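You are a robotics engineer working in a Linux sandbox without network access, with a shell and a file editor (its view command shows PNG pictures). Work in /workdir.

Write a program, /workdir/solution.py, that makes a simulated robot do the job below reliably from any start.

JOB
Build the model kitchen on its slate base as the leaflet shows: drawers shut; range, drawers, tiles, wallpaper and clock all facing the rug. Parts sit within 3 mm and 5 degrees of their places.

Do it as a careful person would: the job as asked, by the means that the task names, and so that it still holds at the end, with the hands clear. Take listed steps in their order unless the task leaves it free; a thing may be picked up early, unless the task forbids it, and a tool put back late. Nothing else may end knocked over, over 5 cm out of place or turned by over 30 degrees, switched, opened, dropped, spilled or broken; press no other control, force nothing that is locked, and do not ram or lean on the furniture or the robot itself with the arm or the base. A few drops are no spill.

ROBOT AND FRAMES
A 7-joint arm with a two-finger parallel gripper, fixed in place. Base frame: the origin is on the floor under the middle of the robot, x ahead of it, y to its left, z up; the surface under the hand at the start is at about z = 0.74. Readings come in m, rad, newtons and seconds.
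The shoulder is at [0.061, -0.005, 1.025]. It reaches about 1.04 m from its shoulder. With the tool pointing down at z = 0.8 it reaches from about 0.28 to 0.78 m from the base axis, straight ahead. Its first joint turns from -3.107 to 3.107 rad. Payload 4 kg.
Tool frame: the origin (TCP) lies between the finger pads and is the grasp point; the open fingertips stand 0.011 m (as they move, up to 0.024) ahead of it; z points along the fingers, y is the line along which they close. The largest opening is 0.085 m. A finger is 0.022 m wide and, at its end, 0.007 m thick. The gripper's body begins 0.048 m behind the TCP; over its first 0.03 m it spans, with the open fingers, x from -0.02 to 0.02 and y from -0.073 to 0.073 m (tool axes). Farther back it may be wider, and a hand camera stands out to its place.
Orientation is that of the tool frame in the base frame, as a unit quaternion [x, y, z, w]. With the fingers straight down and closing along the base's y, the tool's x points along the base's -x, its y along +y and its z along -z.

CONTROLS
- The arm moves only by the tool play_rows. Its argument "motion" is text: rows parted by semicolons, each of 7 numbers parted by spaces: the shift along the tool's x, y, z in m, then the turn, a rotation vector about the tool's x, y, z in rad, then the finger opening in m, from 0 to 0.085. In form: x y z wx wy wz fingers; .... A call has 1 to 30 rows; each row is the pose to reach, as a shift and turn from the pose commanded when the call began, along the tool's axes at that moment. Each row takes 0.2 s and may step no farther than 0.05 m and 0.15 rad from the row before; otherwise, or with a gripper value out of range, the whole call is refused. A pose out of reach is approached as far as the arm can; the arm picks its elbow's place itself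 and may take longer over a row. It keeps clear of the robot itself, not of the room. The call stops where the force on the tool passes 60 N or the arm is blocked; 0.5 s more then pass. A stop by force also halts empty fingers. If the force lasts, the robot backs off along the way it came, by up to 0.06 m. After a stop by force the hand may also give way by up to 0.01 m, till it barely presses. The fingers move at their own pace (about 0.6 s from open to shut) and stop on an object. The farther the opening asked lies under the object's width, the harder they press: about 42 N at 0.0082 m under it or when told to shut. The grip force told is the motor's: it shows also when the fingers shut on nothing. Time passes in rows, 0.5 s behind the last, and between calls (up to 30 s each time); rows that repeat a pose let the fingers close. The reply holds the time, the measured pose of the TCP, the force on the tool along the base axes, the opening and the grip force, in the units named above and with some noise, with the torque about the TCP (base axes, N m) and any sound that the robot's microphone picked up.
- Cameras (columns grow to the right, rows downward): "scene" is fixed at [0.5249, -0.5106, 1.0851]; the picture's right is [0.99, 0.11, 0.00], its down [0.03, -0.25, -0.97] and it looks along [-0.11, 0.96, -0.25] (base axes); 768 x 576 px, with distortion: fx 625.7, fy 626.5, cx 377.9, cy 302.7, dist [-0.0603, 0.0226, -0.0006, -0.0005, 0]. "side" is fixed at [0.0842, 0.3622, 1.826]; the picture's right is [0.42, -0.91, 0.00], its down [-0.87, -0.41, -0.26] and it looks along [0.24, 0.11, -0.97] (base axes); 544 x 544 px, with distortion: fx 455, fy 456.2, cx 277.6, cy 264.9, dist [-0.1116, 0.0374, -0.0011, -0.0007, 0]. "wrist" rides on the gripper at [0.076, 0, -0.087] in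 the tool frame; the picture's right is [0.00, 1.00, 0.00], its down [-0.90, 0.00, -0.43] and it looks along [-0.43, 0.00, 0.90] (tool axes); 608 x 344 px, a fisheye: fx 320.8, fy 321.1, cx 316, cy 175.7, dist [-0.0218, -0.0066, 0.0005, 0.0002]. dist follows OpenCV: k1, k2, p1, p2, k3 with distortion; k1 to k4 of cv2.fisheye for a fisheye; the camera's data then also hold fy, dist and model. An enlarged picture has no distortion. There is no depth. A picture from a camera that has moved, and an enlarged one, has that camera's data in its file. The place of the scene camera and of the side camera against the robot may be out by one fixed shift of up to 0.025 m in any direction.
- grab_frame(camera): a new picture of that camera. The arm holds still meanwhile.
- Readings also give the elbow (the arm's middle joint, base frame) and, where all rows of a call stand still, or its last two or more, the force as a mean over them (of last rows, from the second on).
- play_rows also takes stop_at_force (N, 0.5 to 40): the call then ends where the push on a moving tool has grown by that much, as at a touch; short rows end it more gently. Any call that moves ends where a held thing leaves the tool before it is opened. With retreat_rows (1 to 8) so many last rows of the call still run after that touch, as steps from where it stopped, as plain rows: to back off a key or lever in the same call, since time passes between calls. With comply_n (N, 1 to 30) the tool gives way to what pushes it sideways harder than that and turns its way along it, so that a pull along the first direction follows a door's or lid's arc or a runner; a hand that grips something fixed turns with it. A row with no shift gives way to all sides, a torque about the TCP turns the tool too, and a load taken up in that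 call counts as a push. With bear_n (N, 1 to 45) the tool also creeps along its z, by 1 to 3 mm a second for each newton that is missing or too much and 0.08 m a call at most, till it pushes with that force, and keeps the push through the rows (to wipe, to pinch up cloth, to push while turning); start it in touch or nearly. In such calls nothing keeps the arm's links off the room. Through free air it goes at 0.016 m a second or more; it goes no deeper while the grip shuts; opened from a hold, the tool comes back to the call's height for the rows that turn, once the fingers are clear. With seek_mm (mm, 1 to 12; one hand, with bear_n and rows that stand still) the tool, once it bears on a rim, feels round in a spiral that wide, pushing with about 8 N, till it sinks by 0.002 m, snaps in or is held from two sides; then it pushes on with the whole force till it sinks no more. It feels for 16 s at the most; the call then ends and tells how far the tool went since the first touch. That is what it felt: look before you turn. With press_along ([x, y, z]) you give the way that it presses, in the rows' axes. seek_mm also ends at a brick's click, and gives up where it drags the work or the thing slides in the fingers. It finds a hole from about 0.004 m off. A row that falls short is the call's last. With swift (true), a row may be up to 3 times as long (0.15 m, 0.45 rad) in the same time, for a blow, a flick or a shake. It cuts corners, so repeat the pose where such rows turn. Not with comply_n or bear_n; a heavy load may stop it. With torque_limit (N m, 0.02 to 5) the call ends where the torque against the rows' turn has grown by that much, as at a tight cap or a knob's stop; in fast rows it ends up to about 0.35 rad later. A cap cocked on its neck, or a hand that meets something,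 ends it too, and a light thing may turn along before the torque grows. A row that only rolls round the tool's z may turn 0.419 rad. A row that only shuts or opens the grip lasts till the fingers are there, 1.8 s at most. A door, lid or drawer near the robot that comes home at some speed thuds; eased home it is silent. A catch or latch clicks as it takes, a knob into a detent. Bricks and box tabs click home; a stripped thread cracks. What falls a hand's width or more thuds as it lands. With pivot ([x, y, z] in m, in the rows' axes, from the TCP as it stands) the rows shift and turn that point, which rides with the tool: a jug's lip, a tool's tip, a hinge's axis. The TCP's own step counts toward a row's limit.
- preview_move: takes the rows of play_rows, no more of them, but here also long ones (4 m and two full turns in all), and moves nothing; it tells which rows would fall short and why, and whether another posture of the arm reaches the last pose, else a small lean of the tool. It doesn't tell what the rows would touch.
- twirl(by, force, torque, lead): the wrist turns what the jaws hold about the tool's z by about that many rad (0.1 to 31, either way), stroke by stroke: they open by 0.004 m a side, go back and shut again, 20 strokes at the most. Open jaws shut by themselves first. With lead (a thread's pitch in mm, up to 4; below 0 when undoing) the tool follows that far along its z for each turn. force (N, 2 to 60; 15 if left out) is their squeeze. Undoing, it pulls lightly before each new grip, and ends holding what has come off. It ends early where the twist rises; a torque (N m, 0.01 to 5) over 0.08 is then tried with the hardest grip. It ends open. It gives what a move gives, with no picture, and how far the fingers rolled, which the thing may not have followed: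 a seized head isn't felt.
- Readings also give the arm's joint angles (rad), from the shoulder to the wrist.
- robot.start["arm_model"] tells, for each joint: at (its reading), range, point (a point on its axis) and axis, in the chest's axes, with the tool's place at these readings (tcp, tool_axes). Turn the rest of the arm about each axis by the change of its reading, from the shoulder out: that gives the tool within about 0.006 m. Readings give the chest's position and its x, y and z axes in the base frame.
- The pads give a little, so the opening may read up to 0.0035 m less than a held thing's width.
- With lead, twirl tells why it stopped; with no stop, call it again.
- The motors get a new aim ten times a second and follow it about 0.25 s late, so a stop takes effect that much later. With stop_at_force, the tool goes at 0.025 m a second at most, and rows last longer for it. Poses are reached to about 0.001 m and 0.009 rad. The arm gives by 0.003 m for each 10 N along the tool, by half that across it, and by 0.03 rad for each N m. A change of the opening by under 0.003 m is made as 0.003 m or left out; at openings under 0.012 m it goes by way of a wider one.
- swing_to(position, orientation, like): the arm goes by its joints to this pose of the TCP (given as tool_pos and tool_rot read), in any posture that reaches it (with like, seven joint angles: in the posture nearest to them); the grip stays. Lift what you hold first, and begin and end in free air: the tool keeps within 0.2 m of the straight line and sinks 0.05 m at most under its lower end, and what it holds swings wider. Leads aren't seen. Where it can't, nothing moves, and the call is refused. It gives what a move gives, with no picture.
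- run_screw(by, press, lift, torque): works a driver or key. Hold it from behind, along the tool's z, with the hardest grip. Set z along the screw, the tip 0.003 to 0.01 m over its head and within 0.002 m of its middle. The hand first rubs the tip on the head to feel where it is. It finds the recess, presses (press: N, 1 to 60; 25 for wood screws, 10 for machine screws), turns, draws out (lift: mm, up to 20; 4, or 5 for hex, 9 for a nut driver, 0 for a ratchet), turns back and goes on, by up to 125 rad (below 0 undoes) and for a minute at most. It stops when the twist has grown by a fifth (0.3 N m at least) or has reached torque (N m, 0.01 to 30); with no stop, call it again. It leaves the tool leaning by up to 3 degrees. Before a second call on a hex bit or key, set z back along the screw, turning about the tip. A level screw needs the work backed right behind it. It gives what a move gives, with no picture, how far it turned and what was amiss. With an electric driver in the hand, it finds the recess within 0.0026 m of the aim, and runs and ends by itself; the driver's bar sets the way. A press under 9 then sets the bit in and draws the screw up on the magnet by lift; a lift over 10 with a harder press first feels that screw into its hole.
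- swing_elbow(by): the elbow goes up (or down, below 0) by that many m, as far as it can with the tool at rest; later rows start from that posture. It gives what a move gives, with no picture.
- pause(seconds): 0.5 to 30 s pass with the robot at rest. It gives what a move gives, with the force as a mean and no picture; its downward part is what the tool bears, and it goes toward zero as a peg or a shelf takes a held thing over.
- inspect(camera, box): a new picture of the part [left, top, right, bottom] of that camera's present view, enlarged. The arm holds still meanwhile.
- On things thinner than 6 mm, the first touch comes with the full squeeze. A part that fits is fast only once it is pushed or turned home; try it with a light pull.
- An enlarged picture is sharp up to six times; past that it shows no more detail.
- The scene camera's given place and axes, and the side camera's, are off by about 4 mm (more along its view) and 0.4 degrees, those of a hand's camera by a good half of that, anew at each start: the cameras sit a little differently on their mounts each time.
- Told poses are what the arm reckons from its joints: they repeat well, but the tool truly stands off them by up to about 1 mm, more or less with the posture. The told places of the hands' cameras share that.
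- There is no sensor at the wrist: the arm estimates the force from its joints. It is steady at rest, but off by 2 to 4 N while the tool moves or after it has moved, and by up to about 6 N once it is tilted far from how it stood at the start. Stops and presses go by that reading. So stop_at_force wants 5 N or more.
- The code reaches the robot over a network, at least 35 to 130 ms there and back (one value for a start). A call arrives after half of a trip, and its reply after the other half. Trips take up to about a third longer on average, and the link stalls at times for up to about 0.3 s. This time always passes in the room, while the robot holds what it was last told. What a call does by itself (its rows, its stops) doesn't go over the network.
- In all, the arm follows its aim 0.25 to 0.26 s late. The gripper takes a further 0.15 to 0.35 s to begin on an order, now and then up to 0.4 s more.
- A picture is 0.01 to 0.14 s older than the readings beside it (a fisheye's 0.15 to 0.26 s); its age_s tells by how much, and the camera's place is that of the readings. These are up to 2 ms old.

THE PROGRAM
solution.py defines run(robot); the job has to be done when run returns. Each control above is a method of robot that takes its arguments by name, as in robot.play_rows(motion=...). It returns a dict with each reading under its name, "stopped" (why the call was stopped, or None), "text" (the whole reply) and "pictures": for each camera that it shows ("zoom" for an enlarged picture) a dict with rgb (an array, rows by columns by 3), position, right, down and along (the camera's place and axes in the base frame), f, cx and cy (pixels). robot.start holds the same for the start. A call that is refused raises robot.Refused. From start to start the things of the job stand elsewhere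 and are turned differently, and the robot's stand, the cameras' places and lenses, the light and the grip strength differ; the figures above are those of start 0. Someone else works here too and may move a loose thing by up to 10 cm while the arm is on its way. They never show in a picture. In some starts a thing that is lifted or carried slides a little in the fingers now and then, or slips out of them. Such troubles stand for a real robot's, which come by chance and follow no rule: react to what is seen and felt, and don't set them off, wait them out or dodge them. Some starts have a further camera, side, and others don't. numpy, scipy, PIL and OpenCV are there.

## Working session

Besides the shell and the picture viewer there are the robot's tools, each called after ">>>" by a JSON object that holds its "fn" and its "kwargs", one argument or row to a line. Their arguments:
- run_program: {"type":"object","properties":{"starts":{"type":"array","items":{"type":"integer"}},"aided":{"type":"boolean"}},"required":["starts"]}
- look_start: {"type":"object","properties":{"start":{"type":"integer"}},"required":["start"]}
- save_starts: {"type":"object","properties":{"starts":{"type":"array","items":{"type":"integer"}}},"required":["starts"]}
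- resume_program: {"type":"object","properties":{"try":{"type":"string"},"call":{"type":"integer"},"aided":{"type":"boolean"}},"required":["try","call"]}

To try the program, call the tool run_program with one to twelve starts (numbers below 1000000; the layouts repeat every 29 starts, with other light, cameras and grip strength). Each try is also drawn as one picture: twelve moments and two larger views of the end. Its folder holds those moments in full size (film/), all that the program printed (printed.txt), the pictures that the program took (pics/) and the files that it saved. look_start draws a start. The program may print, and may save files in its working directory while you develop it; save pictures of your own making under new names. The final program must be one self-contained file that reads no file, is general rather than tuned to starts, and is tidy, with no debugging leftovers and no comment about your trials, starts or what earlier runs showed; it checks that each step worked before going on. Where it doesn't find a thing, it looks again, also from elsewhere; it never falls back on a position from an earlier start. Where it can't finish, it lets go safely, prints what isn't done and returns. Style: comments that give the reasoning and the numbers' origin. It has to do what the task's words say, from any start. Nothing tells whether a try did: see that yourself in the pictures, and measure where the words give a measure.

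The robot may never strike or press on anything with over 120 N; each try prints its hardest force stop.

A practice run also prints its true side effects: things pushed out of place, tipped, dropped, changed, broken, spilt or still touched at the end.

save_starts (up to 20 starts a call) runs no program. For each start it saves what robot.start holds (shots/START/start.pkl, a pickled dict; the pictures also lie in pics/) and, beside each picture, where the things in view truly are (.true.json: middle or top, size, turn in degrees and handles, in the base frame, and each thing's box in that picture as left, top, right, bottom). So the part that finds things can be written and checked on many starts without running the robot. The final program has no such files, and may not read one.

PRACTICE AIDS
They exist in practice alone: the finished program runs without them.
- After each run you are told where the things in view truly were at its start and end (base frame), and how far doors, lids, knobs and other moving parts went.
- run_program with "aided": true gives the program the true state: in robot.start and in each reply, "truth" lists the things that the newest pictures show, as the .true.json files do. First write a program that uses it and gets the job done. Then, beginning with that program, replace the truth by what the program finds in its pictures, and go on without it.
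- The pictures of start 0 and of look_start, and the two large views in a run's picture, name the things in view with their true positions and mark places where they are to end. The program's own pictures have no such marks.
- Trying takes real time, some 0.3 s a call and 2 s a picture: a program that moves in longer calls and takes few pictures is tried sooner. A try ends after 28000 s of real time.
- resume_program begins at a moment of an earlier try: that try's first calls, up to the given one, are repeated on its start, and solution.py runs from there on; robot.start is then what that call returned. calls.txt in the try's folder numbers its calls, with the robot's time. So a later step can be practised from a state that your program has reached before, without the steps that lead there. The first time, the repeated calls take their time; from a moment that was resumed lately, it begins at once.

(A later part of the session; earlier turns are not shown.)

```bash
cd /workdir; wc -l src/*; ls runs | tail -30; cat dev/l.sh dev/r.sh
```

```text
[03:30] Run 045 (8 starts ALL run in parallel, 50 min; 2 cut off in take_stock - memory suspected, 3 GB). 8,11,2,3,13 complete; 6 failed (false 'mantel did not stay').
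     8 src/0_head.txt
   182 src/a_geom.py
   158 src/b_arm.py
   310 src/c_view.py
   157 src/d_parts.py
   216 src/e_world.py
   141 src/f_find.py
   301 src/g_scout.py
   123 src/h_grasp.py
   331 src/i_hand.py
   195 src/j_build.py
   334 src/k_panel.py
   300 src/l_job.py
    15 src/m_run.py
  2771 total
040_start0
040_start10
040_start11
040_start8
041_start13
041_start19
041_start27
041_start5
041_start7
041_start9
042_start12
042_start13
042_start4
042_start9
043_start0
043_start10
043_start11
043_start8
044_start0
044_start11
044_start14
044_start8
045_start0
045_start1
045_start11
045_start13
045_start2
045_start3
045_start6
045_start8
#!/bin/bash
sed 's/np.float64//g; s/array//g' /workdir/runs/$1/log.txt | grep -v "REPLY out of reach\|  elbow\|  sides\|  rivals" | cut -c1-${2:-170}
#!/bin/bash
# short report of runs NNN
for d in /workdir/runs/$1_*; do echo "--- $(basename $d): $(grep -c BUILT $d/log.txt) built; $(grep COMPARE $d/log.txt | cut -d' ' -f2-)"; grep -E "TROUBLE|DROPPED|UNFOLD|Error|Trouble:|stage|hunt|GAVEUP|nudge|AUDIT|DONE|swing|straighten|adopted|group|missing \['" $d/log.txt | grep -v "injected\|raise \|log(" | sed 's/np.float64//g; s/array//g; s/the arm stopped (stopped in row [0-9]*: the held thing left.*/SLIP/; s/  */ /g' | cut -c1-${2:-130}; done
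```

```bash
cd /workdir; cat src/0_head.txt src/a_geom.py src/b_arm.py
```

```text
"""Builds the model kitchen on its slate base, in the order of its leaflet.

All seeing is done with the wrist camera: shapes of the parts are fitted to the edges in enlarged
pictures. The base's printed pattern calibrates that camera to about 0.3 mm, which the pegs and
slots need. Each part is measured before it is taken, in the fingers, and after it is set in; one
that has been moved, or has slipped out, is searched for and taken anew. At the end the whole
model is measured again.
"""
import collections
import copy
import functools
import itertools
from typing import NamedTuple

import cv2
import numpy as np
from scipy import fft
from scipy.optimize import least_squares
from scipy.spatial import ConvexHull, cKDTree
from scipy.spatial.transform import Rotation

MM = 0.001
DEG = np.pi / 180
EX, EY, EZ = np.eye(3)


# ---------------------------------------------------------------- poses (4 x 4 matrices)

def unit(v):
    return v / np.maximum(np.linalg.norm(v, axis=-1, keepdims=True), 1e-12)


def turn(w):
    return cv2.Rodrigues(np.asarray(w, float))[0]


def turn_of(R):
    return Rotation.from_matrix(R[:3, :3]).as_rotvec()


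def pose(p=(0, 0, 0), R=None):
    T = np.eye(4)
    T[:3, 3] = p
    if R is not None:
        T[:3, :3] = R
    return T


def flat(x, y, z, yaw=0.0):
    return pose((x, y, z), turn(EZ * yaw))


def spin(w):
    return pose(R=turn(w))


def inv(T):
    return pose(-T[:3, 3] @ T[:3, :3], T[:3, :3].T)


def apply(T, X):
    return np.asarray(X) @ T[:3, :3].T + T[:3, 3]


def moved(T, d):
    return pose(T[:3, 3] + d, T[:3, :3])


def yaw_of(T):
    return np.arctan2(T[1, 0], T[0, 0])


def wrap(a):
    return (a + np.pi) % (2 * np.pi) - np.pi


def between(A, B, s):
    return pose(A[:3, 3] + s * (B[:3, 3] - A[:3, 3]), A[:3, :3] @ turn(s * turn_of(inv(A) @ B)))


def about(X, w):
    """A turn about that point."""
    return pose(X, turn(w)) @ pose(-np.asarray(X))


def apart(A, B):
    """Distance and angle between two poses."""
    return np.linalg.norm(A[:3, 3] - B[:3, 3]), np.linalg.norm(turn_of(inv(A) @ B))


# ---------------------------------------------------------------- shapes (given in mm)

def box(x0, x1, y0, y1, z0, z1):
    return np.array(list(itertools.product((x0, x1), (y0, y1), (z0, z1))), float)


def lathe(profile, x=0.0, y=0.0, sides=36):
    """Corners of a convex round body with the given (radius, height) profile."""
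    a = (np.arange(sides) + 0.5) * 2 * np.pi / sides
    return np.vstack([np.c_[x + r * np.cos(a), y + r * np.sin(a), np.full(sides, z)] for r, z in profile])


class Shape:
    """A rigid thing as a union of convex solids, with points spaced along all its edges.

    `paint` lists strokes (from, to, normal) of patterns on a face; each is brighter on its left.
    `vague` solids stand for parts without a clear outline: they take up room and hide, no more.
    """

    grazing = 0.03  # rad; the near edge of a face seen at a flatter angle merges with its far edge

    def __init__(self, solids, paint=(), step=2.0, vague=()):
        sharp, solids = len(solids), [*solids, *vague]
        self.solids = [corners * MM for corners in solids]
        self.corners = np.vstack(self.solids)
        self.planes, edges = [], []
        for number, corners in enumerate(solids):
            hull = ConvexHull(corners * MM)
            self.planes.append(np.unique(hull.equations.round(7), axis=0))
            for i, (tri, others) in enumerate(zip(hull.simplices, hull.neighbors)):
                for k, j in enumerate(others):
                    n1, n2 = hull.equations[i, :3], hull.equations[j, :3]
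                    if i < j and n1 @ n2 < 0.9999:
                        edges.append((*np.delete(hull.points[tri], k, 0), n1, n2, np.zeros(3), number))
        for a, b, n in paint:
            a, b, n = np.array(a) * MM, np.array(b) * MM, np.array(n, float)
            edges.append((a, b, n, n, unit(np.cross(n, b - a)), -1))
        rows, owner = [], []
        for a, b, n1, n2, bright, number in edges:
            count = int(np.ceil(np.linalg.norm(b - a) / (step * MM) - 0.01))
            for s in (np.arange(count) + 0.5) / count:
                rows.append([a + s * (b - a), (b - a) / count, n1, n2, bright])
                owner.append(number)
        p, span, n1, n2, bright = np.array(rows).transpose(1, 0, 2)
        # An edge that lies flush against another solid of the same thing does not show.
        e = 0.05 * MM
        out1, out2 = unit(n1 - n2 * np.sum(n1 * n2, 1)[:, None]), unit(n2 - n1 * np.sum(n1 * n2, 1)[:, None])
        keep = np.ones(len(p), bool)
        for number, h in enumerate(self.planes):
            for probe in (p + e * (out1 - n2), p + e * (out2 - n1)):
                keep &= ((probe @ h[:, :3].T + h[:, 3]).max(1) > 0) | np.isin(owner, (number, -1))
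        self.p, self.span, self.n1, self.n2, self.bright = p[keep], span[keep], n1[keep], n2[keep], bright[keep]
        self.sharp = np.array(owner)[keep] < sharp
        self.crease = (np.sum(self.n1 * self.n2, 1) < np.cos(40 * DEG)) | self.bright.any(1)
        self.all_planes, self.first_plane = np.vstack(self.planes), np.cumsum([0] + [len(h) for h in self.planes[:-1]])
        self.lo, self.hi = self.corners.min(0), self.corners.max(0)
        self.middle, self.radius = (self.lo + self.hi) / 2, np.linalg.norm(self.hi - self.lo) / 2

    def weighted(self, counts):
        """A copy in which each edge point counts that many times in a fit."""
        twin = copy.copy(self)
        for name in ("p", "span", "n1", "n2", "bright", "sharp", "crease"):
            setattr(twin, name, np.repeat(getattr(self, name), counts, axis=0))
        return twin

    def distance(self, X):
        """Lower bound of the distance from the points to the shape; negative inside."""
        heights = X @ self.all_planes[:, :3].T + self.all_planes[:, 3]
        return np.maximum.reduceat(heights, self.first_plane, axis=1).min(1)

    def hides(self, X, eye, grow=-0.04 * MM):
        """Which of the points have this shape between them and the eye."""
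        hidden = np.zeros(len(X), bool)
        sight = unit(X - eye)
        near = np.flatnonzero(np.linalg.norm(np.cross(sight, self.middle - eye), axis=1) < self.radius + abs(grow))
        for h in self.planes if len(near) else ():
            at_point = X[near] @ h[:, :3].T + h[:, 3] - grow
            rate = h[:, :3] @ eye + h[:, 3] - grow - at_point
            s = -at_point / np.where(np.abs(rate) < 1e-12, 1e-12, rate)
            enter = np.where(rate < 0, s, 0).max(1).clip(0)
            leave = np.where(rate >= 0, s, 1).min(1)
            hidden[near[enter < leave]] = True
        return hidden


def transformed(shape, T):
    return Shape([apply(T, solid) / MM for solid in shape.solids], step=4)


def gap(a, A, b, B, limit):
    """The gap between shape a at pose A and shape b at pose B, or `limit` if it is wider."""
    D = inv(B) @ A
    corners = apply(D, a.corners)
    if (corners.min(0) > b.hi + limit).any() or (corners.max(0) < b.lo - limit).any():
        return limit
    for shape, X in ((b, apply(D, a.p)), (a, apply(inv(D), b.p))):
        X = X[((X > shape.lo - abs(limit)) & (X < shape.hi + abs(limit))).all(1)]
        if len(X):
            limit = min(limit, shape.distance(X).min())
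    return limit


# ---------------------------------------------------------------- the arm and its hand

TABLE = 0.740
# Link lengths as robot.start["arm_model"] gives them: upper arm, forearm, wrist to TCP.
SHOULDER = np.array([0.06, 0.0, 1.0247])
UPPER_ARM, FOREARM, HAND = 0.4208, 0.3143, 0.3095
REACH = 0.722  # of the wrist; leaves the elbow bent by 20 degrees, clear of the stretched posture
WIDE_OPEN = 0.085
DOWN = np.diag([1.0, -1.0, -1.0])  # fingers straight down, camera towards +x
CAMERA = pose((0.076, 0, -0.087), turn(EY * -0.4444) @ turn(EZ * np.pi / 2))  # in the tool frame


def joints(T):
    """Joint angles for a tool pose with the elbow at its highest; None where the arm cannot go."""
    w = T[:3, 3] - HAND * T[:3, 2] - SHOULDER
    d = np.linalg.norm(w)
    if d > REACH or np.hypot(w[0], w[1]) < 0.23 or d < 0.27:
        return None
    q1 = np.arctan2(w[1], w[0])
    q4 = np.arccos((d * d - UPPER_ARM ** 2 - FOREARM ** 2) / (2 * UPPER_ARM * FOREARM))
    q2 = np.arccos(w[2] / d) - np.arctan2(FOREARM * np.sin(q4), UPPER_ARM + FOREARM * np.cos(q4))
    W = (turn(EZ * q1) @ turn(EY * (q2 + q4))).T @ T[:3, :3]
    q5, q6, q7 = -np.arctan2(W[1, 2], W[0, 2]), np.arccos(np.clip(W[2, 2], -1, 1)), -np.arctan2(-W[2, 1], W[2, 0])
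    # Joint 6 ends at 2.04 and joint 7 at 3.05. The shoulder would flip over near q2 = 0, and the wrist
    # where the hand does not bend down from the forearm.
    if q2 < 0.05 or q6 * np.cos(q5) < 0.3 or q6 > 1.97 or abs(q7) > 2.95:
        return None
    return np.array([q1, q2, 0.0, q4, q5, q6, q7])


def fingertip(opening):
    """How far the fingertips stand ahead of the TCP: they swing on links 57 mm long."""
    return 0.0243 - 0.965 * (0.0569 - np.sqrt(0.05715 ** 2 - (opening / 2 - 0.005) ** 2))


def prism(x, outline):
    """A (y, z) outline drawn out from -x to x."""
    return np.array([(s * x, y, z) for s in (1, -1) for y, z in outline], float)


@functools.lru_cache(None)
def hand_shape(millimetres):
    """Fingers, linkage, body, camera and last arm link at that opening, as measured in pictures."""
    y, tip = millimetres / 2, fingertip(millimetres * MM) / MM
    crank_y, crank_z = np.interp(millimetres, (0, 30, 85), (62, 67, 70)), -np.interp(millimetres, (0, 30, 85), (63, 70, 90))
    finger = [prism(11, [(y, tip), (y + 7, tip), (y + 7, tip - 37.5), (y, tip - 37.5)]),
              prism(7.5, [(y + 7, tip - 6), (y + 13.5, tip - 7), (y + 17, tip - 38), (y + 7, tip - 38)]),
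              prism(14, [(y + 5, tip - 38), (y + 14, tip - 33), (y + 31, tip - 41), (crank_y, crank_z),
                         (crank_y, crank_z - 14), (35, -105), (10, -60)]),
              prism(19.5, [(y + 3, tip - 49), (y + 16, tip - 46), (28, -75), (6, -62)])]
    body = [box(-20, 20, -36, 36, -100, -48), lathe([(39, -150), (39, -92)], sides=10),
            lathe([(47, -370), (47, -150)], sides=10), box(-55, -30, -18, 18, -120, -80),
            box(32, 77, -43, 43, -162, -137)]
    camera = box(35, 98, -18, 18, -120, -80)
    seen = finger + [f * [1, -1, 1] for f in finger] + body[:1]
    return Shape(seen + body[1:] + [camera], step=5), Shape(seen, step=50)


def hand(opening):
    return hand_shape(round(opening / MM))[0]


class Arm:
    """The robot's calls in terms of tool poses in the base frame."""

    def __init__(self, robot):
        self.robot, self.lens = robot, robot.start["pictures"]["wrist"]
        self.mount = np.eye(4)  # where the wrist camera truly sits, against its told place
        self.offset = np.zeros(3)  # of the camera's told place against the tool's; up to 1 mm
        self.tag = ""  # DEV
        self.note(robot.start)
        self.aim, self.grip, self.stop = self.tool, WIDE_OPEN, None

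    def note(self, reply):
        self.reply, self.opening = reply, reply["opening"]
        self.tool = pose(reply["tool_pos"] + self.offset, Rotation.from_quat(reply["tool_rot"]).as_matrix())
        self.force = np.array(reply.get("mean force", reply["wrist_force"]))
        for key in set(reply) - KNOWN:  # DEV
            log("  REPLY", key, reply[key])  # DEV

    def pause(self, seconds=0.5):
        self.note(self.robot.pause(seconds=seconds))

    def follow(self, poses, stride=0.035, pressing=False, **options):
        """Goes through the poses in straight lines; tells whether it got to the end.

        Rows count from the commanded pose, so that is tracked here; only after a stop, or where
        the arm fell short, is it taken anew from the readings. A pressing arm gives like a
        spring and is meant to stay behind its aim.
        """
        rows, last = [], self.aim
        for T in poses:
            far, angle = apart(last, T)
            count = int(max(1, np.ceil(far / stride), np.ceil(angle / 0.12)))
            rows += [between(last, T, (k + 1) / count) for k in range(count)]
            last = T
        # 16 rows keep a call's turn under 2 rad, where rotation vectors still step evenly.
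        for first in range(0, len(rows), 16):
            steps = [inv(self.aim) @ T for T in rows[first:first + 16]]
            motion = ";".join(" ".join(f"{v:.6f}" for v in (*D[:3, 3], *turn_of(D), self.grip)) for D in steps)
            self.note(self.robot.play_rows(motion=motion, **options))
            end = self.aim @ steps[-1]
            self.aim, self.stop = pose(end[:3, 3], turn(turn_of(end))), self.reply["stopped"]
            if self.stop or not (pressing or self.arrived()):
                log("  short", self.stop, np.round(apart(self.tool, self.aim), 4), self.force)  # DEV
                self.pause()
                if self.stop or not self.arrived():
                    self.aim, self.stop = self.tool, self.stop or "short of its aim"
                    return False
        return True

    def arrived(self):
        far, angle = apart(self.tool, self.aim)
        return far < 4 * MM and angle < 0.03

        self.grip = float(np.clip(opening, 0, WIDE_OPEN))
        self.note(self.robot.play_rows(motion=f"0 0 0 0 0 0 {self.grip:.4f}"))

    def pixel(self, X):
        """Where points show in the fisheye picture."""
        Y = apply(inv(self.tool @ CAMERA), X)
        r = np.maximum(np.hypot(Y[..., 0], Y[..., 1]), 1e-9)
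        angle = np.arctan2(r, Y[..., 2])
        return (self.lens["f"] * angle / r)[..., None] * Y[..., :2] + [self.lens["cx"], self.lens["cy"]]

    def picture(self, X=None, half=1.0):
        """An enlarged picture of what lies within `half` (m) of the point X, or of the middle."""
        self.pause()  # the picture is 0.2 s old, and the arm takes a while over its last millimetre
        size = np.array(self.lens["rgb"].shape[1::-1])
        middle, span = size / 2, size[1] / 2
        if X is not None:
            far = np.linalg.norm(X - apply(self.tool, CAMERA[:3, 3]))
            span = np.clip(self.lens["f"] * np.arctan(half / far), size[1] / 10, span)
            middle = np.clip(self.pixel(X), span, size - span)
        reply = self.robot.inspect(camera="wrist", box=[int(round(v)) for v in (*(middle - span), *(middle + span))])
        view = View(reply["pictures"]["zoom"], self.mount, self.opening)
        SAVED.append(dict(tag=self.tag, pic=view.picture, opening=self.opening))  # DEV
        # Poses are counted as the camera's places are, so that what is seen can be aimed at.
        shift = view.tool[:3, 3] - self.tool[:3, 3]
        self.offset, self.aim, self.tool = self.offset + shift, moved(self.aim, shift), view.tool
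        return view


def polar(T):
    """A tool pose as bearing, radius, height, lean (two numbers) and roll, seen from the shoulder."""
    x, y, _ = T[:3, 3] - SHOULDER
    bearing = np.arctan2(y, x)
    R = turn(EZ * -bearing) @ T[:3, :3]
    lean = unit(np.cross(-EZ, R[:, 2])) * np.arccos(np.clip(-R[2, 2], -1, 1))
    return np.array([bearing, np.hypot(x, y), T[2, 3], lean[0], lean[1], yaw_of(turn(-lean) @ R)])


def from_polar(c):
    R = turn(EZ * c[0]) @ turn([c[3], c[4], 0]) @ turn(EZ * c[5]) @ DOWN
    return pose((SHOULDER[0] + c[1] * np.cos(c[0]), SHOULDER[1] + c[1] * np.sin(c[0]), c[2]), R)
```

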